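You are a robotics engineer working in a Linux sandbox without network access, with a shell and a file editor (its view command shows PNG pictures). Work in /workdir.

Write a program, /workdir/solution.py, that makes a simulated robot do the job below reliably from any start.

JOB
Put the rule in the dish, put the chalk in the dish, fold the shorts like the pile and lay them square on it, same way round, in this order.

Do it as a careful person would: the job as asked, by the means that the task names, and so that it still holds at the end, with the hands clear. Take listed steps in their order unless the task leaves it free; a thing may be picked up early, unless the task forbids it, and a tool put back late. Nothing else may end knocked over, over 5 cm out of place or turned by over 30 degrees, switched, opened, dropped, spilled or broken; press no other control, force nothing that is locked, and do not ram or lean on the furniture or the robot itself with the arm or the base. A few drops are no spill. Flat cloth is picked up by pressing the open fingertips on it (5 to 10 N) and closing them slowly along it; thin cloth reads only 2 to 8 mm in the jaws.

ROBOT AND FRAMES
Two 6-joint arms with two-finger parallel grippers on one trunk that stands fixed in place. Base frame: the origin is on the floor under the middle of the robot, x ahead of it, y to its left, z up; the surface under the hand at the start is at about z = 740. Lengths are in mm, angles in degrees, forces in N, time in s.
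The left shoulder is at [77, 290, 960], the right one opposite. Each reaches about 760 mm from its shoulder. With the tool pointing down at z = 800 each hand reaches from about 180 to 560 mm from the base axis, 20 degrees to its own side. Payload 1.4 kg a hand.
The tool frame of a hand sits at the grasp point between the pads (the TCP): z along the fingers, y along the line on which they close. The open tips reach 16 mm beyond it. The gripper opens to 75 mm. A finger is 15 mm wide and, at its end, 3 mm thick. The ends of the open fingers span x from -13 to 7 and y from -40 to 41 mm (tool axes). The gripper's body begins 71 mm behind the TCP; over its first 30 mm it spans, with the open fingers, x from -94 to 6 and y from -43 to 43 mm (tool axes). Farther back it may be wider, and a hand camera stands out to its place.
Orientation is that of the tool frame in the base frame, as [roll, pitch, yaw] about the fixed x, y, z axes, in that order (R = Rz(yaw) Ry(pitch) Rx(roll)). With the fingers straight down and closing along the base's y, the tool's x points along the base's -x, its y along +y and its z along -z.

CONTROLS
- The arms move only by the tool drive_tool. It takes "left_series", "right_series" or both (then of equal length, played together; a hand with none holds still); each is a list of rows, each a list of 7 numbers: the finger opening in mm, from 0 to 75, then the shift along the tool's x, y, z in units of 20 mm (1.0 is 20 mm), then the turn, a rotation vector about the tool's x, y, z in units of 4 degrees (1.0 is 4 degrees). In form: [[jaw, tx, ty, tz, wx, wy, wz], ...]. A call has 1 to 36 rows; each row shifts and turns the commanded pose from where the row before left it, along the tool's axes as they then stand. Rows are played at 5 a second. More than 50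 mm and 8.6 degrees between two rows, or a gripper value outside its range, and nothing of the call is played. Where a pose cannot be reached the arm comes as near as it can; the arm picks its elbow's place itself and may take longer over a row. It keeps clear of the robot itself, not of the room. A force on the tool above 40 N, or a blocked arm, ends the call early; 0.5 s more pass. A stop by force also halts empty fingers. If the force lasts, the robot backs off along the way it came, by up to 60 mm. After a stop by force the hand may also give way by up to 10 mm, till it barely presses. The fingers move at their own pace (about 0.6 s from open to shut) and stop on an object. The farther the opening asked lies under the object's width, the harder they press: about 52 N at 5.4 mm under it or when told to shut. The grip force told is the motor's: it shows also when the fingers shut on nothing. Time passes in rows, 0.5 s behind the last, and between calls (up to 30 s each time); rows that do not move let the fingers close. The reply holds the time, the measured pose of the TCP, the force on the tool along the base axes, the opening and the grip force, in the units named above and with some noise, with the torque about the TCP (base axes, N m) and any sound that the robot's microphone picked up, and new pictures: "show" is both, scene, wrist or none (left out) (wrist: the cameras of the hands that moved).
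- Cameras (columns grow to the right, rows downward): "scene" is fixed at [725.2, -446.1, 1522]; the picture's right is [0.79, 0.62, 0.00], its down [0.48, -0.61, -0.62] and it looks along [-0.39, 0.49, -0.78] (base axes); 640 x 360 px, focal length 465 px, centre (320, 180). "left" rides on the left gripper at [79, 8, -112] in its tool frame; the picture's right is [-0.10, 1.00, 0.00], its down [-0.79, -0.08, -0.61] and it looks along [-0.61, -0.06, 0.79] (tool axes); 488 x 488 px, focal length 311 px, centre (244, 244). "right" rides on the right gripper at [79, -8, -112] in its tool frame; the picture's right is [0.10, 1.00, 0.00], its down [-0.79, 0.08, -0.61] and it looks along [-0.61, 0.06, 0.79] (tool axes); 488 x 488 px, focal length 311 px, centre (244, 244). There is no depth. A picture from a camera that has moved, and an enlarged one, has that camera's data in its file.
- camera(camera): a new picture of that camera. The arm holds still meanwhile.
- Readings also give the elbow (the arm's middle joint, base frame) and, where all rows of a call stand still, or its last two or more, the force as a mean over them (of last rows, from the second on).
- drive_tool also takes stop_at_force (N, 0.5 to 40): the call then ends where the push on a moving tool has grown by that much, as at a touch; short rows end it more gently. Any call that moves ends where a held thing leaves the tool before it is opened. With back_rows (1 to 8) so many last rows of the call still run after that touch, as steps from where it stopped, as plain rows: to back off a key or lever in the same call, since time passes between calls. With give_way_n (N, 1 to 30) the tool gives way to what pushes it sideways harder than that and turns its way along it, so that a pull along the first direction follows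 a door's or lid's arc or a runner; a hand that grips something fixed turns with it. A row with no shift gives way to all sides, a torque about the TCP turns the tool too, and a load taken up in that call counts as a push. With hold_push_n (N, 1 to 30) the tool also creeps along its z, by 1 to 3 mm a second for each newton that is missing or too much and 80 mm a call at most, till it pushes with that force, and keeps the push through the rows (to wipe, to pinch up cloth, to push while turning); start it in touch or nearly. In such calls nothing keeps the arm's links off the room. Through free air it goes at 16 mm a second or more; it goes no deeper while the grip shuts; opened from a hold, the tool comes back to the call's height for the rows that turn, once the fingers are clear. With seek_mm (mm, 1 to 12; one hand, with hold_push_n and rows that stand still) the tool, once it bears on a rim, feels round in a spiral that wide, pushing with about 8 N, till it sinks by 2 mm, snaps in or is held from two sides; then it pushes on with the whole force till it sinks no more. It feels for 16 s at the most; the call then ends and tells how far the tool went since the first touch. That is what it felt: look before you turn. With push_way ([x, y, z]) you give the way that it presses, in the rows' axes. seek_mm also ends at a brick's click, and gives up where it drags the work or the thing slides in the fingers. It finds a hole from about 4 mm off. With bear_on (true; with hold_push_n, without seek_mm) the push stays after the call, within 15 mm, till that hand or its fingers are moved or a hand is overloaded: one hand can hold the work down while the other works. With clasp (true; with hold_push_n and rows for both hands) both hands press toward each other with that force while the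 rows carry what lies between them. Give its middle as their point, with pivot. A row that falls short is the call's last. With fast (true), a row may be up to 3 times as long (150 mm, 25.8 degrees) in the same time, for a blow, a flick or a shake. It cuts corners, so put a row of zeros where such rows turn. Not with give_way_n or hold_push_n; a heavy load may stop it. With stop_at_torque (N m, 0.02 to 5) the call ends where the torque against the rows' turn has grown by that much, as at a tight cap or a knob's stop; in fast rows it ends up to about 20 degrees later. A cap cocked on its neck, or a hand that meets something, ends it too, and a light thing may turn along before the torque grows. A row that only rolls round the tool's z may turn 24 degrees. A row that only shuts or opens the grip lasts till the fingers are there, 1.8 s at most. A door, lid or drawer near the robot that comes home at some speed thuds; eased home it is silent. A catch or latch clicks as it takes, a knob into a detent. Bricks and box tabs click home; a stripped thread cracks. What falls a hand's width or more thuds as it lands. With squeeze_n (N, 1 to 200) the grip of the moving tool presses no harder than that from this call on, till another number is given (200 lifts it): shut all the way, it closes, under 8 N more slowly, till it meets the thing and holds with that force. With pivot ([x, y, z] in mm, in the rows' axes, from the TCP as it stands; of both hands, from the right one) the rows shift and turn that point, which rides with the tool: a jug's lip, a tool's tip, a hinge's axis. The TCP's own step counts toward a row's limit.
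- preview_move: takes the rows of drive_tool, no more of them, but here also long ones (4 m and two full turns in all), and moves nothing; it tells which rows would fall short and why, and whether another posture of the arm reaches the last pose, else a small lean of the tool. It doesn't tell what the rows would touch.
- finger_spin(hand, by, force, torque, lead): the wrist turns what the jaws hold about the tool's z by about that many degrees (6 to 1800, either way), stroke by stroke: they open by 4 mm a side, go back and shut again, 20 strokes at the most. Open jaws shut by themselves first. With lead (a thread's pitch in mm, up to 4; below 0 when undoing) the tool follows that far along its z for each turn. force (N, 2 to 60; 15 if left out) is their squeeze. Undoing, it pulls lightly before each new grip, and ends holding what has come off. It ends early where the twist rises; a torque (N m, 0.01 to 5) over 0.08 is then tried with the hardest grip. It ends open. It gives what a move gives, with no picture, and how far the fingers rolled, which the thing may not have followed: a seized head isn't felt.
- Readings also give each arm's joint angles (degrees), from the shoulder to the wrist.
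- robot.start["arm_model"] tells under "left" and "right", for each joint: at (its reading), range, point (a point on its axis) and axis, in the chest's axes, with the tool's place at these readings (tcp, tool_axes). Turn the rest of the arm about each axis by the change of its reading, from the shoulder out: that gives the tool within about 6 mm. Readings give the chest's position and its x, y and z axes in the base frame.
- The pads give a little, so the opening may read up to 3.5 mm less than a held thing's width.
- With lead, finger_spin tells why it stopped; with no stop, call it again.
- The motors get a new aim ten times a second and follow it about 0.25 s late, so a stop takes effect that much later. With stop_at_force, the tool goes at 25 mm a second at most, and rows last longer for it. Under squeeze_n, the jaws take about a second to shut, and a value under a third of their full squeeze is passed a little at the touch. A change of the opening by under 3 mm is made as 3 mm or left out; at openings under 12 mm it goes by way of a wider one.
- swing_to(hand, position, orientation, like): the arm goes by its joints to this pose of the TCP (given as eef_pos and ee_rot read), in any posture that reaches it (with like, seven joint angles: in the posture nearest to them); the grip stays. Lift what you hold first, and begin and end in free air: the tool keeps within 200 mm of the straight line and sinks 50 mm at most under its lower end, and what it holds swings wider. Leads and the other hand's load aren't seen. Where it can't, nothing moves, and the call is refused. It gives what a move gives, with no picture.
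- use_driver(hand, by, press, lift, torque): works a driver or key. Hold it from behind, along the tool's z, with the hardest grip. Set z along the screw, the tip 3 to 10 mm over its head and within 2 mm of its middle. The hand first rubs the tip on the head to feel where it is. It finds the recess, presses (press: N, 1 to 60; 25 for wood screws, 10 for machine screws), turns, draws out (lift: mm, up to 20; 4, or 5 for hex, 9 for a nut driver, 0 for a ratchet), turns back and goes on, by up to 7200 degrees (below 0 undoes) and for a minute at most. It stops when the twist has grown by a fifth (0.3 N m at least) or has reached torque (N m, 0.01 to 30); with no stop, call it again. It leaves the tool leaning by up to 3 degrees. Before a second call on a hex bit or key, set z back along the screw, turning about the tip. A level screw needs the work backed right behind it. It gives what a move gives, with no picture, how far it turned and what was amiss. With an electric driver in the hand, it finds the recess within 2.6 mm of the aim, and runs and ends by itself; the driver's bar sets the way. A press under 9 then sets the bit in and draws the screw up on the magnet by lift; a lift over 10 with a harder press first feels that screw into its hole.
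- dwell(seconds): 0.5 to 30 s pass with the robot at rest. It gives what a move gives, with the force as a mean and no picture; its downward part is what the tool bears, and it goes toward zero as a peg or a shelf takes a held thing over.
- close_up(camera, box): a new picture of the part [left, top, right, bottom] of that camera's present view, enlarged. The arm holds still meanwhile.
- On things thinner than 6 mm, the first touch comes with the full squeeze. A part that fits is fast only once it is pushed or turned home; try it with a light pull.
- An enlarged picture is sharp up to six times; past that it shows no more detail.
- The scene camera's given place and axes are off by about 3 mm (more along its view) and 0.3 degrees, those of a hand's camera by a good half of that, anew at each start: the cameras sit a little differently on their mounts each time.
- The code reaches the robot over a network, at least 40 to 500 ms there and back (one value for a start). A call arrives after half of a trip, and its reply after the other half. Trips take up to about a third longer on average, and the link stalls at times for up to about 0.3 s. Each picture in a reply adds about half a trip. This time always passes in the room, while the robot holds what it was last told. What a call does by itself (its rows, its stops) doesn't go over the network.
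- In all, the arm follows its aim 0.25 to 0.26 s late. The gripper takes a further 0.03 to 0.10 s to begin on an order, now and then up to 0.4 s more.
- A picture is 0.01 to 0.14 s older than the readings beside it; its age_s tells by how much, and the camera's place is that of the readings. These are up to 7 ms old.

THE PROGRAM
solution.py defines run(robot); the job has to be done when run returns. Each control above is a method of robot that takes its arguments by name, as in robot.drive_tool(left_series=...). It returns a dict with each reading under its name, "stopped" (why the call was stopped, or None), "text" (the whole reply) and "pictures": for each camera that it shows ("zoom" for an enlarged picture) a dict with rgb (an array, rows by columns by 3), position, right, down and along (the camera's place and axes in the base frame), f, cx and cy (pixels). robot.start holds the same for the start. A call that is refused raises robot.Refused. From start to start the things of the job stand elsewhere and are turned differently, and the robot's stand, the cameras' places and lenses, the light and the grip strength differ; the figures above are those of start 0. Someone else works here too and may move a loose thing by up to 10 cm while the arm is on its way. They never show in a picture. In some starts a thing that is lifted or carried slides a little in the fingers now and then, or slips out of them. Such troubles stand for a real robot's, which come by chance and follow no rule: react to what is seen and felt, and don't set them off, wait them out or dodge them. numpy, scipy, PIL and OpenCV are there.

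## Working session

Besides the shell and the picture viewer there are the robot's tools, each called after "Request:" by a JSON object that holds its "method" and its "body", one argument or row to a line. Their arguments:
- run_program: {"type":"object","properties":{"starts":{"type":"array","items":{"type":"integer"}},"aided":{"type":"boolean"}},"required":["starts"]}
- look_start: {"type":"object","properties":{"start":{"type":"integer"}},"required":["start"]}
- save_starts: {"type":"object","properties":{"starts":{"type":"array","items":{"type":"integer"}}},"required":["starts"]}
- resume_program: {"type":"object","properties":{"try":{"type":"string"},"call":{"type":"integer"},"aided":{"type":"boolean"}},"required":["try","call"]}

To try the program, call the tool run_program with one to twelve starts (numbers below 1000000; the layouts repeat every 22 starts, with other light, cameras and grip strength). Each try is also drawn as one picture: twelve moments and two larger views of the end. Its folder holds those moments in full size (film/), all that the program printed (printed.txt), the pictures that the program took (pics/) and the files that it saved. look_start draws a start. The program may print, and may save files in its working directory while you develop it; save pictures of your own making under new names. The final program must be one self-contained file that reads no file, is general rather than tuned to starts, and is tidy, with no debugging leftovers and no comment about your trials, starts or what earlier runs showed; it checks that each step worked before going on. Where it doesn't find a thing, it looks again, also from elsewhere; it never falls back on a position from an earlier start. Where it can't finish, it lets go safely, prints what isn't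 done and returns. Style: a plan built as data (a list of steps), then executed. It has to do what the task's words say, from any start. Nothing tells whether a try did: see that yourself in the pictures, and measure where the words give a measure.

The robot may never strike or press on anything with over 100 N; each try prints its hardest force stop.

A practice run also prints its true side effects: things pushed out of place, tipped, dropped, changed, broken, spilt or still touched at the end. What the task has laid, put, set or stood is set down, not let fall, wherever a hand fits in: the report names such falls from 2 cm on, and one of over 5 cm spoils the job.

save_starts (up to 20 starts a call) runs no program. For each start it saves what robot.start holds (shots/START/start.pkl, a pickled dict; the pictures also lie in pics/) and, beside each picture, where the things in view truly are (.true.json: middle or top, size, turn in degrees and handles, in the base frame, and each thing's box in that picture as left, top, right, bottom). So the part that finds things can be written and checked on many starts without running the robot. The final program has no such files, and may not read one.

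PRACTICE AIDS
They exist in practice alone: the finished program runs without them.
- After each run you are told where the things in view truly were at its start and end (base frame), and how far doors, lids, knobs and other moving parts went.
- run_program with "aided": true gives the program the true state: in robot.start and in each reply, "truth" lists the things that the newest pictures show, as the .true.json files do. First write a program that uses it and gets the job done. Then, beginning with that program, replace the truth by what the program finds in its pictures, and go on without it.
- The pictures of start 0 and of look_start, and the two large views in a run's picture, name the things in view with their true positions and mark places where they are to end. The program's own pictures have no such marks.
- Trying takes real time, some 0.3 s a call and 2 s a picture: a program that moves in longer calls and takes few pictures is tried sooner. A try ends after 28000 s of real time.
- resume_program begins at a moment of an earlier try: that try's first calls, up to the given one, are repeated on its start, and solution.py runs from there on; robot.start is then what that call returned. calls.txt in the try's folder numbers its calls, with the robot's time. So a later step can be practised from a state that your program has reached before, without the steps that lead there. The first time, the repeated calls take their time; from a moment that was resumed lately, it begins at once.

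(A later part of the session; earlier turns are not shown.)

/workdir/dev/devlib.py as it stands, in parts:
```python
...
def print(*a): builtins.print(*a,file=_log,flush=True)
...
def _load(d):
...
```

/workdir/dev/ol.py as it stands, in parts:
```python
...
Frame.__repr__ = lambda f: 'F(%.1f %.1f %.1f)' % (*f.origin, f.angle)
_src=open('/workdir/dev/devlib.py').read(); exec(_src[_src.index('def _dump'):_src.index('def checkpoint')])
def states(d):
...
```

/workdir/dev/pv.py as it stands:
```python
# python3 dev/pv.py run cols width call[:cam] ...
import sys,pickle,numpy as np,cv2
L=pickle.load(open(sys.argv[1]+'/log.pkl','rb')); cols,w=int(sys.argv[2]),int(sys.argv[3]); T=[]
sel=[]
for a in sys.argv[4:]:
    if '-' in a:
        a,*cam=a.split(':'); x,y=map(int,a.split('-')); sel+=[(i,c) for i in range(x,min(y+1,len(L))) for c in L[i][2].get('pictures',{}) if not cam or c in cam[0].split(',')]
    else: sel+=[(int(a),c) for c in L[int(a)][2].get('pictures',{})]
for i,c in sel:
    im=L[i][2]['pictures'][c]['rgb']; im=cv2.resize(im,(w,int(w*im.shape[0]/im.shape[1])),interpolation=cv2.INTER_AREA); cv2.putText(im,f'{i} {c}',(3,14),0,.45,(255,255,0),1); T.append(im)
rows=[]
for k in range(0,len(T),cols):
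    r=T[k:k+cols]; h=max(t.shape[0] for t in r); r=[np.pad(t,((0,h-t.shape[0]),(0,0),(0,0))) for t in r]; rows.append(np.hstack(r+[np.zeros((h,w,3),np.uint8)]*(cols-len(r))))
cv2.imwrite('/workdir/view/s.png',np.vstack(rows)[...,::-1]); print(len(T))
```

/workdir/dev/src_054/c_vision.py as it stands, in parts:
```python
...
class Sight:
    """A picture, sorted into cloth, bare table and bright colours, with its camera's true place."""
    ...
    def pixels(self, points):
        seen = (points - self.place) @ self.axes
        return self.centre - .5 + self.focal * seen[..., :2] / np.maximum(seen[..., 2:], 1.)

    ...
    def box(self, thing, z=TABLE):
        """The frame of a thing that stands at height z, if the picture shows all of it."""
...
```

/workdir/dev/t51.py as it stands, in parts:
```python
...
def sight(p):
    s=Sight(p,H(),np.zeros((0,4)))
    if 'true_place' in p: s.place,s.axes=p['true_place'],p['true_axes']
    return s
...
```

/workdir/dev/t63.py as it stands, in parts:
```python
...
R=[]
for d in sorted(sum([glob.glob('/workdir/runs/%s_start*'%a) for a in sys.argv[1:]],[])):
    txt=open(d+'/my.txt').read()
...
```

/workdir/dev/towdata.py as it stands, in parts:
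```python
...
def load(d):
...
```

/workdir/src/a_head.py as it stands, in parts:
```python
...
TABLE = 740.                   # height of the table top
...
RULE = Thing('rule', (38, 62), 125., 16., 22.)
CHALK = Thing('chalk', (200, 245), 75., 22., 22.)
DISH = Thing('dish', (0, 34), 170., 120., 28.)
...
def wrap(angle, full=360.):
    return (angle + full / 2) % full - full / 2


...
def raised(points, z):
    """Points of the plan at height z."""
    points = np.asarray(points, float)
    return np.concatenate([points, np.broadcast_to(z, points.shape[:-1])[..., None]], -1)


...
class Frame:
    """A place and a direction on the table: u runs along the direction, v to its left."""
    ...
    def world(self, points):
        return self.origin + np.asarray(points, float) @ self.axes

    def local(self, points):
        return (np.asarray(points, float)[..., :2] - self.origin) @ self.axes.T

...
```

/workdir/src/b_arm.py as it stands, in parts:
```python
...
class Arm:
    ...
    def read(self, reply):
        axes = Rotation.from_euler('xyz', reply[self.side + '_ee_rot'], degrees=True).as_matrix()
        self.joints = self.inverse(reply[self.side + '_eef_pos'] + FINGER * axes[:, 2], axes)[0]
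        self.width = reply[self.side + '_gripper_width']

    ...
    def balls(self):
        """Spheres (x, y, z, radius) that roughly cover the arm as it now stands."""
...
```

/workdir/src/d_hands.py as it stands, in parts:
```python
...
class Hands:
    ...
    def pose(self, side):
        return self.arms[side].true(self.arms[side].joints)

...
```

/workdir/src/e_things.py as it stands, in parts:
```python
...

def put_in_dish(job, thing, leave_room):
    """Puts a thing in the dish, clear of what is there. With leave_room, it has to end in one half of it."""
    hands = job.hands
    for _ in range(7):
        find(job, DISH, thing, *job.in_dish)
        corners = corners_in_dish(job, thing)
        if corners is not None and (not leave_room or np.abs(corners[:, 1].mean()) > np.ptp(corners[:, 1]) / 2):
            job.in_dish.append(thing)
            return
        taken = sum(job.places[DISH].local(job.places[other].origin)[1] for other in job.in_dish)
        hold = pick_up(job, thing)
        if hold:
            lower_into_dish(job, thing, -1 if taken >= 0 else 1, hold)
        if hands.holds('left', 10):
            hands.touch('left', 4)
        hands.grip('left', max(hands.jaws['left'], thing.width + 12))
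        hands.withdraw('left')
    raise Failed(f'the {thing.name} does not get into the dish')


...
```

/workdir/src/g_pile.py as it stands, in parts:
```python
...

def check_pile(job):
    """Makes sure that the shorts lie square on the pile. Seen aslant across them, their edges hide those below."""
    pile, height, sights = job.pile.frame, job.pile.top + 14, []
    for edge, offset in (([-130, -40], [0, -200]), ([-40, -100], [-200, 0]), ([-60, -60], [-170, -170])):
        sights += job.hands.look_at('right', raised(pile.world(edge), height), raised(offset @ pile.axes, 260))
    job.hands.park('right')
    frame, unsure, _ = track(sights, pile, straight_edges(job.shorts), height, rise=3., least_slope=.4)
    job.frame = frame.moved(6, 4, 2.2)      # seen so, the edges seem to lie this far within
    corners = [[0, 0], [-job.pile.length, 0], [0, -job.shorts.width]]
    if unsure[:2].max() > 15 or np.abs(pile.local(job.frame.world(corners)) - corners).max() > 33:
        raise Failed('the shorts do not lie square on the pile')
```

```bash
cd /workdir && cat dev/tl.py; python3 dev/tl.py runs/056_start63 49 165 | cut -c1-220
```

```text
exec(open('/workdir/dev/off.py').read())
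d=sys.argv[1]; a,b=int(sys.argv[2]),int(sys.argv[3]); sides=sys.argv[4:] or SIDES
L=pickle.load(open(d+'/log.pkl','rb'))
for i,(n,kw,r) in enumerate(L):
    if a<=i<=b:
        s=f'{i} {n} '
        if 'left_eef_pos' in r:
            s+=f"t{r['clock']} "
            for side in sides:
                if side+'_series' not in kw: continue
                R=Rotation.from_euler('xyz',r[side+'_ee_rot'],degrees=True).as_matrix()
                e=Rotation.from_matrix(R@np.diag([-1.,1,-1])).as_euler('ZXY',degrees=True)
                s+=f"{side[0]} n{len(kw[side+'_series'])} tip{(r[side+'_eef_pos']+16*R[:,2]).round()} ypr{np.round([e[0],-e[2],e[1]])} F{np.round(r[side+'_ft_force'])} w{r[side+'_gripper_width']} "
            s+=' '.join(k for k in kw if 'series' not in k and k!='push_way')+(' STOP' if r['stopped'] else '')
        else: s+=str(kw.get('camera'))
        print(s)
49 drive_tool t111.5 l n1 tip[285. 300. 997.] ypr[1. 8. 0.] F[ 0. -2. -0.] w75.0 
50 drive_tool t114.8 l n11 tip[232. 159. 928.] ypr[ 59. -24.  -3.] F[-0.  1.  2.] w75.0 
51 camera left
52 drive_tool t117.7 l n5 tip[275.  99. 878.] ypr[69. -9. 19.] F[-3.  2. -1.] w75.0 
53 camera left
54 drive_tool t121.0 l n7 tip[272. 219. 918.] ypr[ 92. -23.  -9.] F[1. 1. 1.] w75.0 
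55 camera left
56 camera scene
57 drive_tool t124.6 l n4 tip[327. 165. 945.] ypr[89. -8.  3.] F[-2.  1. -2.] w75.0 
58 camera left
59 camera scene
60 drive_tool t128.5 l n6 tip[491. 111. 868.] ypr[62. -1.  3.] F[-6.  2. -1.] w75.0 
61 drive_tool t130.5 l n5 tip[486. 116. 788.] ypr[61. -2.  4.] F[1. 0. 2.] w75.0 
62 camera left
63 drive_tool t133.1 l n3 tip[427. 125. 863.] ypr[63. -1.  4.] F[ 5. -1. -1.] w75.0 
64 drive_tool t135.2 l n5 tip[424. 125. 786.] ypr[64. -1.  4.] F[0. 1. 2.] w75.0 
65 camera left
66 drive_tool t138.0 l n4 tip[422. 122. 770.] ypr[64. -1.  4.] F[-0.  0.  2.] w44.0 
67 drive_tool t140.0 l n3 tip[421. 123. 747.] ypr[64. -1.  4.] F[-0.  0.  2.] w44.0 stop_at_force
68 drive_tool t143.7 l n7 tip[422. 123. 745.] ypr[64. -1.  4.] F[ 2. -1. -1.] w15.4 squeeze_n
69 drive_tool t145.3 l n3 tip[424. 121. 785.] ypr[64. -1.  4.] F[ 1.  0. -3.] w15.4 
70 drive_tool t148.7 l n12 tip[256. 111. 795.] ypr[-4. -5.  2.] F[ 4. -2. -2.] w15.4 
71 camera left
72 drive_tool t151.8 l n6 tip[256. 110. 766.] ypr[-5. -4.  2.] F[0. 0. 2.] w15.4 
73 drive_tool t154.6 l n9 tip[255. 110. 754.] ypr[-5. -4.  2.] F[0. 1. 2.] w15.4 hold_push_n
74 drive_tool t157.5 l n9 tip[255. 110. 751.] ypr[-5. -4.  2.] F[-0.  0.  6.] w15.4 hold_push_n
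75 drive_tool t159.4 l n4 tip[254. 111. 750.] ypr[-5. -4.  2.] F[-0.  1.  2.] w28.5 
76 drive_tool t161.4 l n5 tip[260. 107. 876.] ypr[-5. -3.  1.] F[ 1. -0. -1.] w28.5 
77 drive_tool t164.5 l n10 tip[235. 157. 926.] ypr[ 60. -23.  -4.] F[ 2. -1.  0.] w75.0 
78 camera left
79 drive_tool t167.4 l n5 tip[274. 100. 878.] ypr[69. -9. 19.] F[-2.  2. -0.] w75.0 
80 camera left
81 drive_tool t170.9 l n7 tip[271. 219. 916.] ypr[ 92. -22.  -9.] F[1. 0. 1.] w75.0 
82 camera left
83 camera scene
84 drive_tool t174.4 l n4 tip[324. 165. 946.] ypr[89. -8.  3.] F[-3.  1. -1.] w75.0 
85 camera left
86 camera scene
87 drive_tool t180.0 l n14 tip[251. 123. 871.] ypr[-1. -5.  2.] F[1. 1. 2.] w75.0 
88 drive_tool t182.1 l n5 tip[253. 124. 791.] ypr[-2. -4.  2.] F[-0.  0.  2.] w75.0 
89 camera left
90 drive_tool t184.6 l n4 tip[252. 124. 791.] ypr[-2. -4.  2.] F[-1. -0.  2.] w75.0 
91 drive_tool t186.7 l n5 tip[259. 121. 917.] ypr[-2. -3.  1.] F[-1. -1. -2.] w75.0 
92 drive_tool t189.8 l n10 tip[232. 158. 926.] ypr[ 60. -23.  -3.] F[ 2. -1.  2.] w75.0 
93 camera left
94 drive_tool t192.7 l n5 tip[274. 100. 877.] ypr[69. -9. 18.] F[-2.  1.  0.] w75.0 
95 camera left
96 drive_tool t196.2 l n7 tip[270. 218. 918.] ypr[ 92. -23.  -9.] F[1. 1. 1.] w75.0 
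97 camera left
98 camera scene
99 drive_tool t200.0 l n4 tip[322. 167. 945.] ypr[90. -8.  4.] F[-3.  2. -3.] w75.0 
100 camera left
101 camera scene
102 drive_tool t205.6 l n14 tip[253. 124. 872.] ypr[-1. -5.  2.] F[-0.  1.  2.] w75.0 
103 drive_tool t207.7 l n5 tip[254. 124. 791.] ypr[-2. -4.  2.] F[ 0. -1.  2.] w75.0 
104 camera left
105 drive_tool t210.3 l n4 tip[254. 124. 791.] ypr[-2. -4.  2.] F[-0.  1.  3.] w75.0 
106 drive_tool t212.3 l n5 tip[259. 121. 918.] ypr[-2. -3.  1.] F[-1.  0. -1.] w75.0 
107 drive_tool t215.6 l n10 tip[232. 157. 927.] ypr[ 60. -23.  -3.] F[ 2. -0.  1.] w75.0 
108 camera left
109 drive_tool t218.7 l n5 tip[275. 101. 877.] ypr[69. -9. 18.] F[-3.  3. -0.] w75.0 
110 camera left
111 drive_tool t222.0 l n7 tip[271. 219. 918.] ypr[ 92. -22.  -9.] F[ 1. -1.  2.] w75.0 
112 camera left
113 camera scene
114 drive_tool t225.7 l n4 tip[324. 166. 946.] ypr[89. -8.  3.] F[-2.  1. -2.] w75.0 
115 camera left
116 camera scene
117 drive_tool t231.3 l n14 tip[253. 124. 871.] ypr[-1. -5.  2.] F[0. 1. 2.] w75.0 
118 drive_tool t233.4 l n5 tip[254. 124. 793.] ypr[-2. -4.  2.] F[-0. -1.  2.] w75.0 
119 camera left
120 drive_tool t236.0 l n4 tip[254. 124. 793.] ypr[-2. -4.  2.] F[-1. -0.  1.] w75.0 
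121 drive_tool t238.0 l n5 tip[260. 119. 917.] ypr[-3. -3.  1.] F[-1. -0. -2.] w75.0 
122 drive_tool t241.3 l n10 tip[232. 157. 926.] ypr[ 60. -23.  -3.] F[ 2. -0.  1.] w75.0 
123 camera left
124 drive_tool t244.2 l n5 tip[276.  99. 877.] ypr[69. -9. 18.] F[-3.  2. -0.] w75.0 
125 camera left
126 drive_tool t247.6 l n7 tip[272. 219. 916.] ypr[ 92. -23.  -9.] F[ 2. -0.  0.] w75.0 
127 camera left
128 camera scene
129 drive_tool t251.2 l n4 tip[325. 166. 947.] ypr[89. -8.  3.] F[-2.  1. -1.] w75.0 
130 camera left
131 camera scene
132 drive_tool t256.7 l n14 tip[254. 123. 871.] ypr[-1. -5.  2.] F[0. 1. 2.] w75.0 
133 drive_tool t258.8 l n5 tip[254. 124. 792.] ypr[-2. -4.  2.] F[1. 0. 2.] w75.0 
134 camera left
135 drive_tool t261.4 l n4 tip[254. 124. 792.] ypr[-2. -4.  2.] F[-0.  0.  2.] w75.0 
136 drive_tool t263.5 l n5 tip[258. 120. 917.] ypr[-2. -3.  1.] F[-0.  1. -2.] w75.0 
137 drive_tool t266.7 l n10 tip[233. 157. 927.] ypr[ 60. -23.  -3.] F[ 2. -0.  0.] w75.0 
138 camera left
139 drive_tool t269.6 l n5 tip[275.  99. 876.] ypr[69. -9. 18.] F[-3.  1. -0.] w75.0 
140 camera left
141 drive_tool t273.0 l n7 tip[273. 220. 916.] ypr[ 92. -23.  -9.] F[ 1. -0.  2.] w75.0 
142 camera left
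143 camera scene
144 drive_tool t276.6 l n4 tip[324. 166. 946.] ypr[90. -8.  3.] F[-3.  1. -0.] w75.0 
145 camera left
146 camera scene
147 drive_tool t282.2 l n14 tip[255. 123. 872.] ypr[-1. -4.  2.] F[1. 0. 2.] w75.0 
148 drive_tool t284.4 l n5 tip[255. 124. 792.] ypr[-2. -4.  2.] F[-0. -0.  2.] w75.0 
149 camera left
150 drive_tool t287.1 l n4 tip[255. 124. 792.] ypr[-2. -4.  2.] F[-1.  1.  3.] w75.0 
151 drive_tool t289.2 l n5 tip[261. 121. 916.] ypr[-2. -3.  1.] F[-0. -1. -2.] w75.0 
152 drive_tool t292.3 l n10 tip[234. 158. 925.] ypr[ 60. -24.  -3.] F[ 2. -0.  0.] w75.0 
153 camera left
154 drive_tool t295.2 l n5 tip[276. 101. 877.] ypr[69. -9. 18.] F[-3.  2. -0.] w75.0 
155 camera left
156 drive_tool t298.6 l n7 tip[273. 220. 917.] ypr[ 92. -22.  -9.] F[2. 0. 2.] w75.0 
157 camera left
158 camera scene
159 drive_tool t302.0 l n4 tip[326. 165. 945.] ypr[89. -8.  3.] F[-2.  1. -2.] w75.0 
160 camera left
161 camera scene
162 drive_tool t304.8 l n1 tip[323. 167. 944.] ypr[90. -7.  4.] F[-2.  1. -1.] w75.0 
163 drive_tool t307.1 l n6 tip[235. 156. 925.] ypr[ 62. -24.  -2.] F[ 2. -0.  0.] w75.0 
164 camera left
165 drive_tool t310.1 l n5 tip[278.  98. 878.] ypr[69. -9. 18.] F[-3.  3. -1.] w75.0 
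```

```bash
cd /workdir && python3 dev/pv.py runs/056_start63 4 400 77-90; cat dev/off.py; python3 - <<'E'
import pickle
L=pickle.load(open('/workdir/runs/056_start63/log.pkl','rb'))
for i in (51,78,80,82,85,86,89,160,161):
    print(i,[ (t['name'] if 'name' in t else t, ) for t in L[i][2].get('truth',[])][:0], [{k:v for k,v in t.items() if k in('name','middle','turn','top','size')} for t in L[i][2].get('truth',[]) if any(w in str(t.get('name')) for w in('rule','dish'))])
E
```

```text
7
import pickle,glob,sys,time,os
exec(''.join(open(f).read() for f in sorted(glob.glob('/workdir/src/*.py'))))
np.set_printoptions(precision=1,suppress=True,linewidth=200)
OUT=gaussian_filter1d(np.load('/workdir/dev/outline.npy').astype(float),1.5,axis=0,mode='wrap')
_t=np.roll(OUT,-3,0)-np.roll(OUT,3,0); _t/=norm(_t)[:,None]; ON=np.c_[_t[:,1],-_t[:,0]]; ON*=np.sign((ON*(OUT-OUT.mean(0))).sum())
def spheres(arm,q):
    tip,R=arm.forward(q); P=[]
    m=START['arm_model'][arm.side]; pts=np.array(m['point'])[[0,1,3,4,5,6]]+[0,0,960]
    for i in (1,2,3):
        T,t,_=chain(arm.screws[:i+1],(q-arm.home_joints)[:i+1]); P.append(T@pts[i]+t)
    w=tip+R@arm.wrist; p=tip-16*R[:,2]
    seg=lambda a,b,n:a+(b-a)*np.linspace(0,1,n)[:,None]
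    T=lambda x:p+np.array(x,float)@R.T
    parts=[(seg(P[0],P[1],7),60),(seg(P[1],P[2],7),55),(seg(P[2],w,3),70),(T([[-44,0,-130]]),55),(T([[-66,0,-90],[-22,0,-90]]),48),(T([[82,0,-120]]),35),(T([[35,0,-125]]),20),(T([[0,0,0],[-10,0,-40]]),22)]
    return np.vstack([a for a,_ in parts]),np.concatenate([[r]*len(a) for a,r in parts])
def gap(arms,ql,qr):
    (a,ra),(b,rb)=spheres(arms['left'],ql),spheres(arms['right'],qr)
    return (norm(a[:,None]-b[None])-ra[:,None]-rb[None]).min()
START=pickle.load(open('/workdir/shots/0/start.pkl','rb'))
def camera_of(side,tip,R):
    s=1 if side=='left' else -1
    pos=tip+R@np.array([79,8*s,-128.]); ax=R@np.array([[-.1*s,1,0],[-.79,-.08*s,-.61],[-.61,-.06*s,.79]]).T
    return pos,ax
def visible(side,tip,R,P):
    pos,ax=camera_of(side,tip,R); c=(P-pos)@ax; uv=244+311*c[:,:2]/np.maximum(c[:,2:],1)
    ok=(c[:,2]>10)&(uv[:,0]>8)&(uv[:,0]<480)&(uv[:,1]>8)&((uv[:,1]<195)|((abs(uv[:,0]-244)<60)&(uv[:,1]<335))|((abs(uv[:,0]-244)>100)&(uv[:,1]<195+(abs(uv[:,0]-244)-100)*1.1)))
    return ok,pos
51 [] [{'name': 'rule', 'size': [125.0, 16.0, 22.0]}, {'name': 'crew dish', 'top': [245.0, 120.0, 744.0], 'size': [114.0, 164.0]}, {'name': 'dish', 'size': [120.0, 170.0, 28.0]}]
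78 [] [{'name': 'rule', 'size': [125.0, 16.0, 22.0]}, {'name': 'crew dish', 'top': [245.0, 120.0, 744.0], 'size': [114.0, 164.0]}, {'name': 'dish', 'size': [120.0, 170.0, 28.0]}]
80 [] [{'name': 'rule', 'size': [125.0, 16.0, 22.0]}, {'name': 'crew dish', 'top': [245.0, 120.0, 744.0], 'size': [114.0, 164.0]}, {'name': 'dish', 'size': [120.0, 170.0, 28.0]}]
82 [] [{'name': 'rule', 'size': [125.0, 16.0, 22.0]}, {'name': 'crew dish', 'top': [245.0, 120.0, 744.0], 'size': [114.0, 164.0]}, {'name': 'dish', 'size': [120.0, 170.0, 28.0]}]
85 [] [{'name': 'rule', 'size': [125.0, 16.0, 22.0]}, {'name': 'crew dish', 'top': [245.0, 120.0, 744.0], 'size': [114.0, 164.0]}, {'name': 'dish', 'size': [120.0, 170.0, 28.0]}]
86 [] [{'name': 'rule', 'size': [125.0, 16.0, 22.0]}, {'name': 'crew dish', 'top': [245.0, 120.0, 744.0], 'size': [114.0, 164.0]}, {'name': 'dish', 'size': [120.0, 170.0, 28.0]}]
89 [] [{'name': 'rule', 'size': [125.0, 16.0, 22.0]}, {'name': 'crew dish', 'top': [245.0, 120.0, 744.0], 'size': [114.0, 164.0]}, {'name': 'dish', 'size': [120.0, 170.0, 28.0]}]
160 [] [{'name': 'rule', 'size': [125.0, 16.0, 22.0]}, {'name': 'crew dish', 'top': [245.0, 120.0, 744.0], 'size': [114.0, 164.0]}, {'name': 'dish', 'size': [120.0, 170.0, 28.0]}]
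161 [] [{'name': 'rule', 'size': [125.0, 16.0, 22.0]}, {'name': 'crew dish', 'top': [245.0, 120.0, 744.0], 'size': [114.0, 164.0]}, {'name': 'dish', 'size': [120.0, 170.0, 28.0]}]
```

View /workdir/view/s.png

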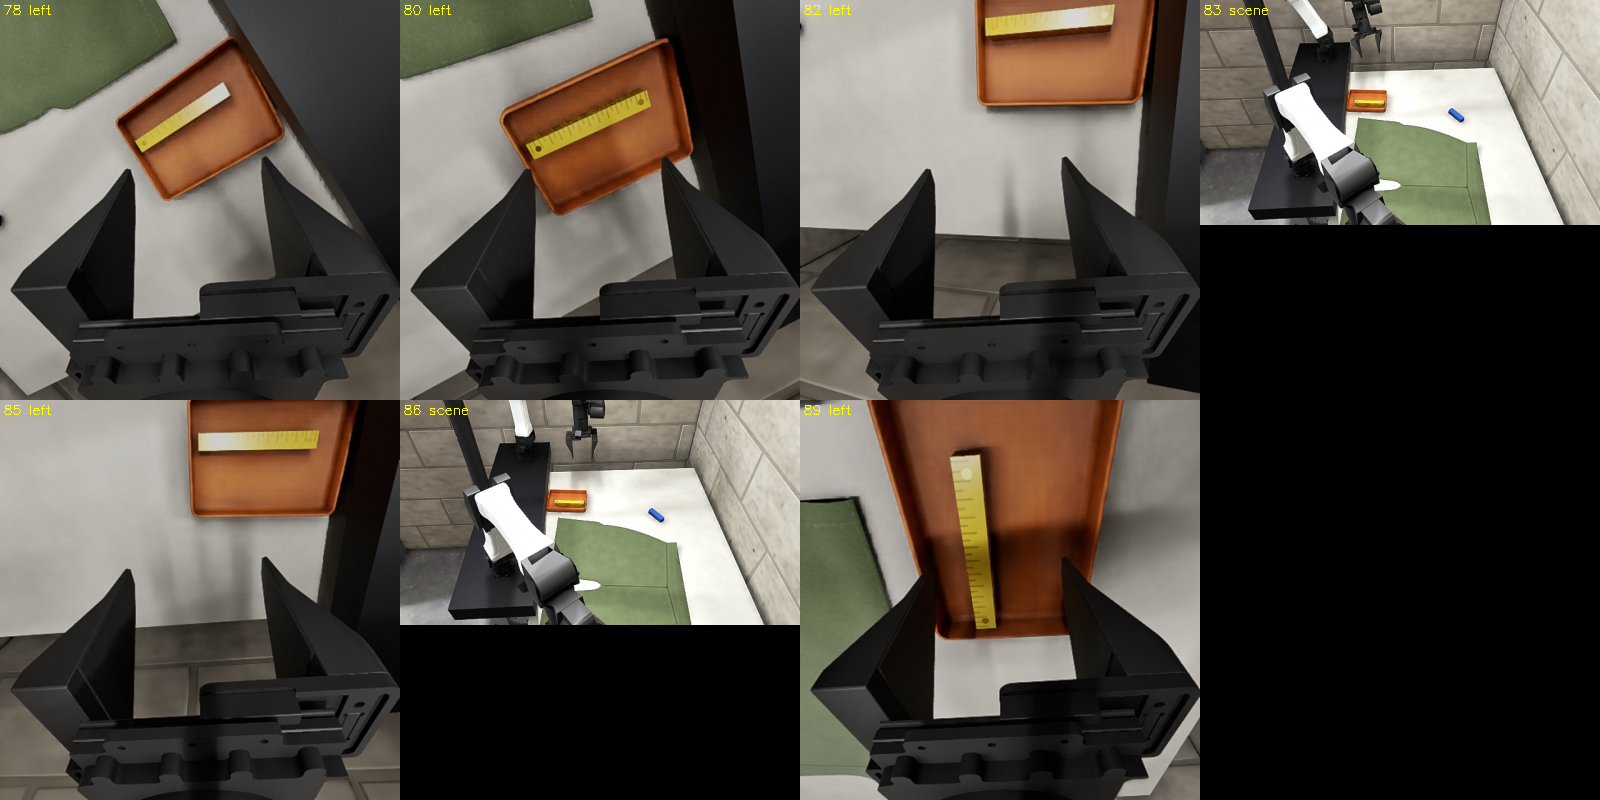

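```bash
cd /workdir && cat dev/devlib.py | head -80; ls dev/t4*.py dev/t5*.py dev/t6*.py; grep -l "box(" dev/t*.py
```

```text
import pickle, time, builtins, os, traceback, copy
_log=open('my.txt','a')
def print(*a): builtins.print(*a,file=_log,flush=True)
np.set_printoptions(precision=1,suppress=True,linewidth=200)
class Log:
    def __init__(self, robot, base=0):
        self.robot = robot; self.start = robot.start; self.Refused = robot.Refused; self.base = base
        self.calls = [('start', {}, robot.start)]; self.last = robot.start; self.truth = {}; self.note(robot.start)
    def note(self, r):
        for t in r.get('truth', []): self.truth[t['name'] if t['name'] != 'folded shorts' else 'pile%d' % (t['centre'][2] > 756)] = t
    def __getattr__(self, name):
        f = getattr(self.robot, name)
        def call(**kw):
            t = time.time()
            r = f(**kw)
            r['real'] = time.time() - t
            self.calls.append((name, kw, r)); self.note(r)
            if 'left_eef_pos' in r: self.last = r
            if r.get('stopped') or 'out of reach' in r.get('text',''): print('  ! call', self.n(), r.get('stopped'), [l for l in r['text'].split('\n') if 'reach' in l])
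            return r
        return call
    def n(self): return self.base + len(self.calls) - 1
    def save(self):
        pickle.dump(self.calls, open('log.pkl', 'wb'))
def variant(tag):
    for i in range(100):
        try:
            os.close(os.open(f'/tmp/variant_{tag}_{i}', os.O_CREAT | os.O_EXCL)); return i
        except FileExistsError: pass
def start_no():
    return int(os.getcwd().split('start')[-1].split('_')[0])
Frame.__repr__ = lambda f: 'F(%.1f %.1f %.1f)' % (*f.origin, f.angle)
def _dump(o):
    if isinstance(o, dict): return ('dict', [(_dump(k), _dump(v)) for k, v in o.items()])
    if isinstance(o, list): return ('list', [_dump(v) for v in o])
    if isinstance(o, Thing): return ('thing', o.name)
    if isinstance(o, Pile): return ('pile', [_dump(v) for v in o])
    if isinstance(o, Grip): return ('grip', [_dump(v) for v in o])
    if isinstance(o, (Frame, Shorts, Arm, FixedCamera, Hands, Job)): return ('obj', type(o).__name__, _dump({k: v for k, v in vars(o).items() if k not in ('robot', 'sights')}))
    return ('raw', o)
def _load(d):
    if d[0] == 'dict': return {_load(k): _load(v) for k, v in d[1]}
    if d[0] == 'list': return [_load(v) for v in d[1]]
    if d[0] == 'thing': return dict(rule=RULE, chalk=CHALK, dish=DISH)[d[1]]
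    if d[0] == 'pile': return Pile(*[_load(v) for v in d[1]][:3])
    if d[0] == 'grip': return Grip(*[_load(v) for v in d[1]])
    if d[0] == 'obj':
        o = object.__new__(globals()[d[1]]); vars(o).update(_load(d[2])); return o
    return d[1]
def checkpoint(job, tag):
    h = job.hands; h.grip('left', h.jaws['left'], 1); r = h.robot
    pickle.dump((r.n(), _dump(job), r.truth), open('state_%d.pkl' % round(r.last['clock'] * 10), 'wb'))
    print('== checkpoint', tag, 'call', r.n(), 'clock', r.last['clock'], 'real', round(time.time() - _t0))
_t0 = time.time()
def make_job(robot):
    if robot.start['clock'] < .05: return Job(Log(robot))
    import glob
    c = robot.start['clock']
    files = [f for f in glob.glob('/workdir/runs/*_start%d/state_*.pkl' % start_no()) if abs(int(f.split('_')[-1][:-4]) / 10 - c) < .16]
    f = sorted(files)[-1]; n, d, truth = pickle.load(open(f, 'rb')); job = _load(d)
    job.hands.robot = Log(robot, n); job.hands.robot.truth = {**truth, **job.hands.robot.truth}
    for a in job.hands.arms.values(): a.read(robot.start)
    print('resumed from', f); return job
def run(robot):
    job = make_job(robot)
    try: body(job)
    except Exception: print(traceback.format_exc()[-900:])
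    finally: job.hands.robot.save()
def true_frame(job, name):
    t = job.hands.robot.truth.get(name)
    return t and Frame(t['centre'][:2], wrap(t['yaw'] + 90 * (t['size'][0] < t['size'][1]), 180))
def snap(job, centre=(450, -250, 780), half=330):
    robot = job.hands.robot
    if not hasattr(snap, 'p'): snap.p = robot.camera(camera='scene')['pictures']['scene']
    p = snap.p; d = np.array(centre) - p['position']; z = d @ p['along']
    u, v, h = p['cx'] + p['f'] * (d @ p['right']) / z, p['cy'] + p['f'] * (d @ p['down']) / z, half * p['f'] / z
    h = min(h, 179); w = h * 16 / 9; u = np.clip(u, w, 640 - w); v = np.clip(v, h, 360 - h)
    return robot.close_up(camera='scene', box=[int(u - w), int(v - h), int(u + w), int(v + h)])
def truths(job):
    T = job.hands.robot.truth
dev/t4.py
dev/t40.py
dev/t41.py
dev/t42.py
dev/t43.py
dev/t44.py
dev/t45.py
dev/t46.py
dev/t47.py
dev/t48.py
dev/t49.py
dev/t5.py
dev/t50.py
dev/t51.py
dev/t52.py
dev/t53.py
dev/t54.py
dev/t55.py
dev/t56.py
dev/t57.py
dev/t58.py
dev/t59.py
dev/t6.py
dev/t60.py
dev/t61.py
dev/t62.py
dev/t63.py
dev/t10.py
dev/t51.py
dev/t52.py
```

```bash
cd /workdir && cat dev/t51.py; echo ------; cat dev/t52.py; du -sh runs; ls runs | awk -F_ '{print $1}' | uniq -c | tail -20
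```

```text
exec(open('/workdir/dev/off.py').read())
class H:
    error=np.zeros(6)
    def camera_chain(self,p): return free_screws(p),np.zeros(6)
def sight(p):
    s=Sight(p,H(),np.zeros((0,4)))
    if 'true_place' in p: s.place,s.axes=p['true_place'],p['true_axes']
    return s
Frame.__repr__ = lambda f: 'F(%.1f %.1f %.1f)' % (*f.origin, f.angle)
if __name__=='__main__':
    L=pickle.load(open('/workdir/runs/054_start34/log.pkl','rb'))
    for i in (68,69,72,75):
        for c,p in L[i][2]['pictures'].items():
            s=sight(p); print(i,c,s.box(RULE),s.box(RULE,744),s.box(DISH),[(t['name'],t['centre']) for t in L[i][2]['truth'] if t['name'] in('rule','dish')])
    p=L[68][2]['pictures']['left']; s=sight(p); im=p['rgb'].copy(); m=s.coloured(RULE.hues); o=im.copy(); o[m]=(255,0,255)
    cv2.imwrite('view/s.png',cv2.resize(np.hstack([im[30:280,110:370],o[30:280,110:370]]),None,fx=2.5,fy=2.5)[...,::-1])
------
exec(open('/workdir/dev/t51.py').read().split("if __name__")[0])
L=pickle.load(open('/workdir/runs/054_start34/log.pkl','rb'))
for i in (51,68,109):
    p=L[i][2]['pictures']['left']; s=sight(p); thing=DISH; z=TABLE
    mask = cv2.morphologyEx(s.coloured(thing.hues).astype(np.uint8), cv2.MORPH_CLOSE, np.ones((5, 5)))
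    parts = sorted(cv2.findContours(mask, cv2.RETR_EXTERNAL, cv2.CHAIN_APPROX_SIMPLE)[0], key=cv2.contourArea, reverse=True)[:3]
    print(i,s.place,s.box(DISH),[(t['name'],t['centre'],t['size']) for t in L[i][2]['truth'] if t['name'] in('dish')])
    for contour in parts:
        hull = cv2.convexHull(contour)[:, 0]
        low, high = (s.ground(hull, level).astype(np.float32) for level in (z, z + thing.height))
        area, shared = cv2.intersectConvexConvex(low, high)
        if area>0: print('  ',cv2.contourArea(contour),cv2.minAreaRect(shared),shared[:,0].min(0),shared[:,0].max(0))
17G	runs
      8 037
      8 038
     12 039
     12 040
     12 041
     12 042
     12 043
      3 044
      1 045
      1 046
      1 047
      1 048
     12 049
     12 050
      1 051
      1 052
      1 053
     12 054
     12 055
     12 056
```

```bash
cd /workdir && cat > dev/t64.py <<'E'
# cache of calibrated pictures from the small-thing phases
exec(open('/workdir/dev/off.py').read())
src=open('/workdir/dev/devlib.py').read()
exec(src[src.index("Frame.__repr__"):src.index("def checkpoint")])
import re
out=[]
for d in sum([sorted(glob.glob('/workdir/runs/%s_start*'%r)) for r in sys.argv[1:]],[]):
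    try:
        L=pickle.load(open(d+'/log.pkl','rb')); txt=open(d+'/my.txt').read()
        st=sorted(glob.glob(d+'/state_*.pkl'),key=lambda f:int(f.split('_')[-1][:-4]))
        n,dump,_=pickle.load(open(st[0],'rb')); job=_load(dump)
    except Exception as e: print(d,e); continue
    cp=[(m[1],int(m[2])) for m in re.finditer(r'== checkpoint (\w+) call (\d+)',txt)]
    ends=[c for t,c in cp if t=='put_in_dish']; last=[c for t,c in cp if t=='check_pile']
    if len(ends)<2: continue
    truth={}
    for i,(name,kw,r) in enumerate(L):
        if 'left_eef_pos' in r:
            for a in job.hands.arms.values(): a.read(r)
        for t in r.get('truth',[]): truth[t['name']]=t
        if name=='camera' and (n<i<=ends[1] or last and i>last[0]):
            c=kw['camera']; p=r['pictures'][c]
            s=Sight(p,job.hands.arms.get(c,job.hands.scene),np.zeros((0,4)))
            T={k:Frame(t['centre'][:2],wrap(t['yaw']+90*(t['size'][0]<t['size'][1]),180)) for k,t in truth.items() if k in('rule','chalk','dish')}
            T={k:(f.origin,f.angle,truth[k]['centre'][2],any(t['name']==k for t in r['truth'])) for k,f in T.items()}
            out.append(dict(run=d.split('/')[-1].replace('_start',':'),i=i,cam=c,p={k:p[k] for k in('rgb','f','cx','cy','position','right','down','along')}|dict(true_place=s.place,true_axes=s.axes),T=T,w=job.hands.arms['left'].width,tip=job.hands.pose('left').tip,balls=np.vstack([a.balls() for a in job.hands.arms.values()])))
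    print(d,len(out),flush=True)
pickle.dump(out,open('/tmp/small.pkl','wb'))
E
python3 dev/t64.py 042 043 049 050 054 055 056 | tail -3; ls -la /tmp/small.pkl; nproc; free -g
```

```text
/workdir/runs/056_start63 1467
/workdir/runs/056_start7 1481
/workdir/runs/056_start9 1500
-rw-r--r-- 1 agent agent 1070015056 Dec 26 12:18 /tmp/small.pkl
2
               total        used        free      shared  buff/cache   available
Mem:               3           0           2           0           1           3
Swap:              0           0           0
```

```bash
cd /workdir && cat > dev/t65.py <<'E'
exec(open('/workdir/dev/t51.py').read().split("if __name__")[0])
D=pickle.load(open('/tmp/small.pkl','rb'))
def inview(s,thing,T):
    f=Frame(T[0],T[1]); c=f.world(np.array([[1,1],[1,-1],[-1,1],[-1,-1]])*[thing.length/2,thing.width/2])
    P=np.r_[raised(c,TABLE),raised(c,TABLE+thing.height)]; px=s.pixels(P); H,W=s.hue.shape
    ok=(px>2).all() and (px[:,0]<W-2).all() and (px[:,1]<H-2).all()
    if H==488: 
        ok=ok and ((px[:,1]<200)|((abs(px[:,0]-244)<75)&(px[:,1]<335))|((abs(px[:,0]-244)>100)&(px[:,1]<200+(abs(px[:,0]-244)-100)*1.1))).all()
    return ok
rows=[]
for e in D:
    if e['w']<60: continue
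    s=sight(e['p'])
    for thing in (RULE,CHALK,DISH):
        if thing.name not in e['T']: continue
        T=e['T'][thing.name]; z=TABLE
        b=s.box(thing,z); v=inview(s,thing,T) and T[3]
        err=None if b is None else np.r_[Frame(T[0],T[1]).local(b.origin),wrap(b.angle-T[1],180)]
        rows.append((e['run'],e['i'],e['cam'],thing.name,v,err,s.place[2],T[2],T[0][0]))
pickle.dump(rows,open('/tmp/rows.pkl','wb'))
for name in('rule','chalk','dish'):
  for cam in ('left','scene','right'):
    R=[r for r in rows if r[3]==name and r[2]==cam]
    V=[r for r in R if r[4]]; F=[r for r in R if r[5] is not None]
    if not R: continue
    E=np.array([r[5] for r in F]).reshape(-1,3)
    print(name,cam,'in view',len(V),'missed',sum(r[5] is None for r in V),'found',len(F),'err mean',E.mean(0),'sd',E.std(0),'max',abs(E).max(0,initial=0))
    print('   missed',[(r[0],r[1]) for r in V if r[5] is None][:40])
    print('   bad',[(r[0],r[1],r[5].round().tolist()) for r in F if (abs(r[5])>[8,6,6]).any()][:30])
E
python3 dev/t65.py
```

```text
rule left in view 702 missed 379 found 368 err mean [-1.7  0.2 -0. ] sd [4.9 3.2 0.4] max [17.3  9.8  1.7]
   missed [('042:11', 68), ('042:11', 75), ('042:11', 78), ('042:11', 99), ('042:11', 102), ('042:12', 69), ('042:12', 72), ('042:12', 79), ('042:12', 99), ('042:12', 102), ('042:14', 69), ('042:14', 73), ('042:14', 89), ('042:16', 70), ('042:16', 77), ('042:16', 96), ('042:17', 68), ('042:17', 72), ('042:17', 88), ('042:19', 67), ('042:19', 70), ('042:19', 77), ('042:19', 80), ('042:19', 103), ('042:19', 106), ('042:4', 87), ('042:62', 68), ('042:62', 75), ('042:62', 78), ('042:62', 99), ('042:62', 102), ('042:7', 67), ('042:7', 70), ('042:7', 94), ('042:7', 97), ('042:9', 67), ('042:9', 71), ('042:9', 87), ('043:0', 67), ('043:0', 71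)]
   bad [('042:11', 55, [-6.0, -6.0, 0.0]), ('042:11', 81, [-9.0, 3.0, 0.0]), ('042:11', 105, [-10.0, 4.0, 0.0]), ('042:4', 51, [-9.0, 3.0, 1.0]), ('043:12', 73, [-9.0, 3.0, -0.0]), ('043:12', 106, [-8.0, 3.0, 0.0]), ('043:5', 54, [6.0, 9.0, -0.0]), ('043:5', 58, [5.0, 9.0, -0.0]), ('049:12', 51, [-8.0, -7.0, 1.0]), ('049:12', 73, [-9.0, 2.0, -1.0]), ('049:12', 106, [-9.0, 2.0, -1.0]), ('049:5', 54, [6.0, 8.0, -0.0]), ('049:5', 58, [5.0, 9.0, -0.0]), ('050:12', 51, [-8.0, -4.0, 1.0]), ('050:12', 106, [-9.0, 5.0, 0.0]), ('050:5', 54, [6.0, 9.0, -0.0]), ('050:5', 58, [5.0, 9.0, -0.0]), ('054:34', 55, [-11.0, -6.0, 1.0]), ('054:34', 109, [-12.0, -4.0, 0.0]), ('054:34', 113, [-10.0, -3.0, 0.0]), ('054:34', 130, [-11.0, -3.0, 0.0]), ('054:34', 299, [-12.0, -5.0, -0.0]), ('054:8', 55, [-9.0, 1.0, -1.0]), ('055:34', 56, [-10.0, -8.0, 0.0]), ('055:34', 75, [-13.0, 3.0, 0.0]), ('055:34', 82, [-13.0, 2.0, 0.0]), ('055:34', 102, [-13.0, 3.0, 0.0]), ('055:34', 296, [-12.0, 1.0, -0.0]), ('055:45', 51, [-0.0, -7.0, -0.0]), ('055:47', 53, [-3.0, -7.0, 1.0])]
rule scene in view 430 missed 268 found 162 err mean [-6.1  3.3 -0. ] sd [5.7 4.4 0.7] max [19.  11.9  2.6]
   missed [('042:11', 69), ('042:11', 72), ('042:11', 76), ('042:11', 79), ('042:11', 82), ('042:11', 100), ('042:11', 103), ('042:11', 106), ('042:12', 70), ('042:12', 73), ('042:12', 76), ('042:12', 80), ('042:12', 83), ('042:12', 100), ('042:12', 103), ('042:12', 106), ('042:16', 71), ('042:16', 74), ('042:16', 78), ('042:16', 81), ('042:16', 97), ('042:16', 100), ('042:19', 68), ('042:19', 71), ('042:19', 74), ('042:19', 78), ('042:19', 81), ('042:19', 84), ('042:19', 104), ('042:19', 107), ('042:19', 110), ('042:40', 69), ('042:40', 73), ('042:40', 91), ('042:62', 69), ('042:62', 72), ('042:62', 76), ('042:62', 79), ('042:62',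 82), ('042:62', 100)]
   bad [('042:14', 70, [-6.0, 11.0, 1.0]), ('042:14', 74, [-6.0, 11.0, 1.0]), ('042:14', 90, [-5.0, 12.0, 1.0]), ('042:17', 52, [-2.0, 6.0, -2.0]), ('042:17', 69, [-12.0, 3.0, -0.0]), ('042:17', 73, [-12.0, 3.0, -0.0]), ('042:17', 89, [-12.0, 3.0, 0.0]), ('042:18', 68, [-13.0, -4.0, -0.0]), ('042:18', 72, [-13.0, -4.0, -0.0]), ('042:18', 91, [-11.0, -4.0, 1.0]), ('042:4', 68, [-19.0, 3.0, -1.0]), ('042:4', 72, [-18.0, 3.0, -1.0]), ('042:4', 88, [-19.0, 4.0, 0.0]), ('042:9', 68, [-13.0, 3.0, -0.0]), ('042:9', 72, [-13.0, 3.0, -0.0]), ('042:9', 88, [-13.0, 4.0, -0.0]), ('043:0', 68, [-10.0, 6.0, -0.0]), ('043:0', 75, [-9.0, 7.0, -0.0]), ('043:0', 97, [-9.0, 8.0, -0.0]), ('043:15', 68, [-9.0, -0.0, 1.0]), ('043:15', 72, [-9.0, -0.0, 0.0]), ('043:15', 88, [-9.0, -0.0, 0.0]), ('043:17', 68, [-12.0, 2.0, -1.0]), ('043:17', 72, [-12.0, 2.0, -1.0]), ('043:17', 88, [-11.0, 3.0, -1.0]), ('043:2', 68, [-10.0, 9.0, 0.0]), ('043:2', 72, [-10.0, 9.0, 0.0]), ('043:2', 91, [-10.0, 9.0, 0.0]), ('043:21', 68, [-8.0, 8.0, 0.0]), ('043:21', 72, [-8.0, 9.0, 0.0])]
chalk left in view 369 missed 2 found 524 err mean [-2.1  0.2  0.2] sd [4.8 2.6 1.3] max [13.6  8.3 11.1]
   missed [('049:19', 88), ('054:19', 87)]
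   bad [('042:11', 71, [-8.0, -0.0, -0.0]), ('042:11', 85, [-12.0, 2.0, -0.0]), ('042:11', 105, [-9.0, 5.0, 0.0]), ('042:12', 72, [-11.0, -0.0, 3.0]), ('042:12', 82, [-10.0, -2.0, 0.0]), ('042:17', 76, [-9.0, 2.0, -0.0]), ('043:12', 80, [-11.0, -0.0, -0.0]), ('043:17', 75, [-8.0, 1.0, -0.0]), ('043:20', 71, [5.0, -8.0, 0.0]), ('043:5', 54, [10.0, 5.0, -1.0]), ('043:5', 58, [8.0, 4.0, -1.0]), ('043:5', 84, [11.0, 4.0, -0.0]), ('043:5', 94, [10.0, 5.0, -1.0]), ('043:5', 107, [10.0, -3.0, 0.0]), ('043:5', 110, [11.0, -3.0, -0.0]), ('049:12', 80, [-12.0, -0.0, 1.0]), ('049:12', 87, [-8.0, 2.0, 1.0]), ('049:12', 106, [-9.0, 3.0, -0.0]), ('049:15', 51, [0.0, 4.0, 11.0]), ('049:17', 75, [-9.0, 1.0, -0.0]), ('049:20', 51, [3.0, -7.0, 1.0]), ('049:20', 70, [6.0, -8.0, -0.0]), ('049:5', 54, [9.0, 5.0, -1.0]), ('049:5', 58, [8.0, 4.0, -2.0]), ('049:5', 83, [10.0, 4.0, -1.0]), ('049:5', 93, [11.0, 6.0, -0.0]), ('049:5', 106, [9.0, -3.0, -0.0]), ('049:5', 109, [10.0, -3.0, -0.0]), ('050:12', 70, [-11.0, 1.0, 0.0]), ('050:12', 80, [-9.0, 1.0, 3.0])]
chalk scene in view 431 missed 150 found 281 err mean [-1.6  1.3 -0.2] sd [3.6 3.2 0.8] max [10.5  6.9  4.1]
   missed [('042:11', 100), ('042:11', 103), ('042:11', 106), ('042:12', 100), ('042:12', 103), ('042:12', 106), ('042:14', 90), ('042:16', 52), ('042:16', 71), ('042:16', 74), ('042:16', 78), ('042:16', 81), ('042:16', 97), ('042:16', 100), ('042:19', 104), ('042:19', 107), ('042:19', 110), ('042:4', 88), ('042:40', 91), ('042:62', 100), ('042:62', 103), ('042:62', 106), ('042:7', 68), ('042:7', 71), ('042:7', 95), ('042:7', 98), ('042:7', 101), ('042:9', 88), ('043:0', 94), ('043:0', 97), ('043:12', 101), ('043:12', 104), ('043:12', 107), ('043:19', 101), ('043:19', 104), ('043:19', 107), ('043:2', 91), ('043:40', 90), ('043:5', 52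), ('043:5', 55)]
   bad [('042:17', 89, [-8.0, 2.0, -1.0]), ('042:18', 91, [-10.0, -2.0, -0.0]), ('043:17', 88, [-9.0, 2.0, 2.0]), ('043:20', 103, [-9.0, 4.0, 0.0]), ('043:20', 106, [-10.0, 6.0, -3.0]), ('043:20', 109, [-10.0, 5.0, -3.0]), ('043:21', 88, [-7.0, 7.0, 0.0]), ('049:17', 88, [-8.0, 1.0, 1.0]), ('049:20', 102, [-10.0, 4.0, -1.0]), ('049:20', 105, [-10.0, 4.0, 0.0]), ('049:20', 108, [-10.0, 4.0, -1.0]), ('049:21', 88, [-7.0, 7.0, 2.0]), ('050:21', 104, [-6.0, 7.0, 3.0]), ('054:17', 88, [-9.0, 2.0, 1.0]), ('054:17', 250, [-9.0, 2.0, 1.0]), ('054:20', 106, [-11.0, 4.0, 4.0]), ('054:20', 269, [-11.0, 4.0, 4.0]), ('054:21', 88, [-7.0, 6.0, 0.0]), ('054:21', 241, [-7.0, 6.0, 1.0])]
dish left in view 419 missed 89 found 560 err mean [-3.1 -0.2  0. ] sd [4.6 2.1 0.4] max [14.7 20.9  2. ]
   missed [('042:12', 75), ('042:19', 51), ('042:19', 67), ('042:19', 70), ('042:19', 73), ('042:19', 77), ('042:19', 83), ('042:19', 103), ('042:19', 106), ('042:7', 70), ('042:7', 77), ('042:7', 97), ('043:12', 73), ('043:12', 83), ('043:19', 51), ('043:19', 67), ('043:19', 73), ('043:19', 77), ('043:19', 83), ('043:19', 100), ('043:19', 103), ('043:7', 70), ('043:7', 98), ('049:12', 73), ('049:12', 83), ('049:19', 51), ('049:19', 68), ('049:19', 74), ('049:19', 78), ('049:19', 84), ('049:19', 102), ('049:19', 105), ('049:7', 70), ('049:7', 98), ('050:12', 73), ('050:12', 83), ('050:19', 51), ('050:19', 67), ('050:19', 70), ('050:19', 73)]
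   bad [('042:11', 68, [-9.0, 1.0, -0.0]), ('042:11', 71, [-9.0, 1.0, -0.0]), ('042:11', 75, [-8.0, 1.0, -1.0]), ('042:11', 81, [-8.0, 2.0, -0.0]), ('042:11', 105, [-9.0, 2.0, -0.0]), ('043:12', 106, [-8.0, 1.0, -0.0]), ('043:5', 74, [8.0, -4.0, -1.0]), ('043:5', 77, [8.0, -4.0, -1.0]), ('043:5', 81, [10.0, -3.0, -0.0]), ('043:5', 90, [8.0, -2.0, -1.0]), ('043:5', 110, [9.0, -4.0, -0.0]), ('043:5', 113, [8.0, -5.0, -1.0]), ('049:12', 106, [-9.0, 1.0, -0.0]), ('049:5', 80, [9.0, -3.0, -0.0]), ('049:5', 109, [9.0, -3.0, -0.0]), ('049:5', 112, [9.0, -4.0, -0.0]), ('050:12', 106, [-10.0, 3.0, -0.0]), ('050:21', 79, [-14.0, 21.0, -0.0]), ('050:5', 76, [8.0, -4.0, -1.0]), ('050:5', 80, [9.0, -3.0, -0.0]), ('050:5', 89, [8.0, -2.0, -1.0]), ('050:5', 109, [10.0, -4.0, -0.0]), ('050:5', 112, [9.0, -4.0, -0.0]), ('054:12', 100, [-8.0, -1.0, 1.0]), ('054:12', 303, [-9.0, 1.0, -0.0]), ('054:34', 51, [-13.0, -2.0, 0.0]), ('054:34', 68, [-13.0, -1.0, 0.0]), ('054:34', 109, [-12.0, -0.0, 0.0]), ('054:34', 113, [-11.0, 0.0, 1.0]), ('054:34', 130, [-12.0, 0.0, 0.0])]
dish scene in view 431 missed 63 found 368 err mean [-3.9  2.2 -0.5] sd [2.8 2.7 0.6] max [11.1  7.5  2. ]
   missed [('043:5', 52), ('043:5', 55), ('043:5', 72), ('043:5', 75), ('043:5', 78), ('043:5', 82), ('043:5', 85), ('043:5', 88), ('043:5', 91), ('043:5', 108), ('043:5', 111), ('043:5', 114), ('049:5', 52), ('049:5', 55), ('049:5', 71), ('049:5', 74), ('049:5', 77), ('049:5', 81), ('049:5', 84), ('049:5', 87), ('049:5', 90), ('049:5', 107), ('049:5', 110), ('049:5', 113), ('050:5', 52), ('050:5', 55), ('050:5', 71), ('050:5', 74), ('050:5', 77), ('050:5', 81), ('050:5', 84), ('050:5', 87), ('050:5', 90), ('050:5', 107), ('050:5', 110), ('050:5', 113), ('054:34', 52), ('054:34', 69), ('054:34', 110), ('054:34', 114)]
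   bad [('042:11', 52, [-11.0, 7.0, -0.0]), ('042:11', 69, [-11.0, 7.0, -1.0]), ('042:11', 72, [-10.0, 7.0, -1.0]), ('042:11', 76, [-11.0, 7.0, -1.0]), ('042:11', 79, [-11.0, 7.0, -1.0]), ('042:11', 82, [-10.0, 7.0, -1.0]), ('042:11', 100, [-11.0, 6.0, -1.0]), ('042:11', 103, [-11.0, 7.0, -1.0]), ('042:11', 106, [-10.0, 7.0, -1.0]), ('042:7', 52, [-6.0, 7.0, -1.0]), ('042:7', 68, [-6.0, 7.0, -1.0]), ('042:7', 71, [-6.0, 7.0, -1.0]), ('042:7', 74, [-6.0, 7.0, -1.0]), ('042:7', 78, [-6.0, 7.0, -0.0]), ('042:7', 95, [-6.0, 7.0, -1.0]), ('042:7', 98, [-6.0, 7.0, -1.0]), ('042:7', 101, [-6.0, 7.0, -1.0]), ('043:12', 71, [-8.0, -0.0, -2.0]), ('043:12', 104, [-8.0, -0.0, -2.0]), ('043:7', 52, [-6.0, 7.0, -1.0]), ('043:7', 68, [-6.0, 7.0, -1.0]), ('043:7', 71, [-6.0, 6.0, -1.0]), ('043:7', 74, [-6.0, 6.0, -1.0]), ('043:7', 78, [-6.0, 7.0, -0.0]), ('043:7', 102, [-6.0, 6.0, -1.0]), ('049:12', 68, [-8.0, -1.0, -2.0]), ('049:12', 71, [-8.0, -1.0, -1.0]), ('049:12', 101, [-8.0, -1.0, -2.0]), ('049:7', 52, [-6.0, 6.0, -1.0]), ('049:7', 68, [-6.0, 6.0, -1.0])]
```

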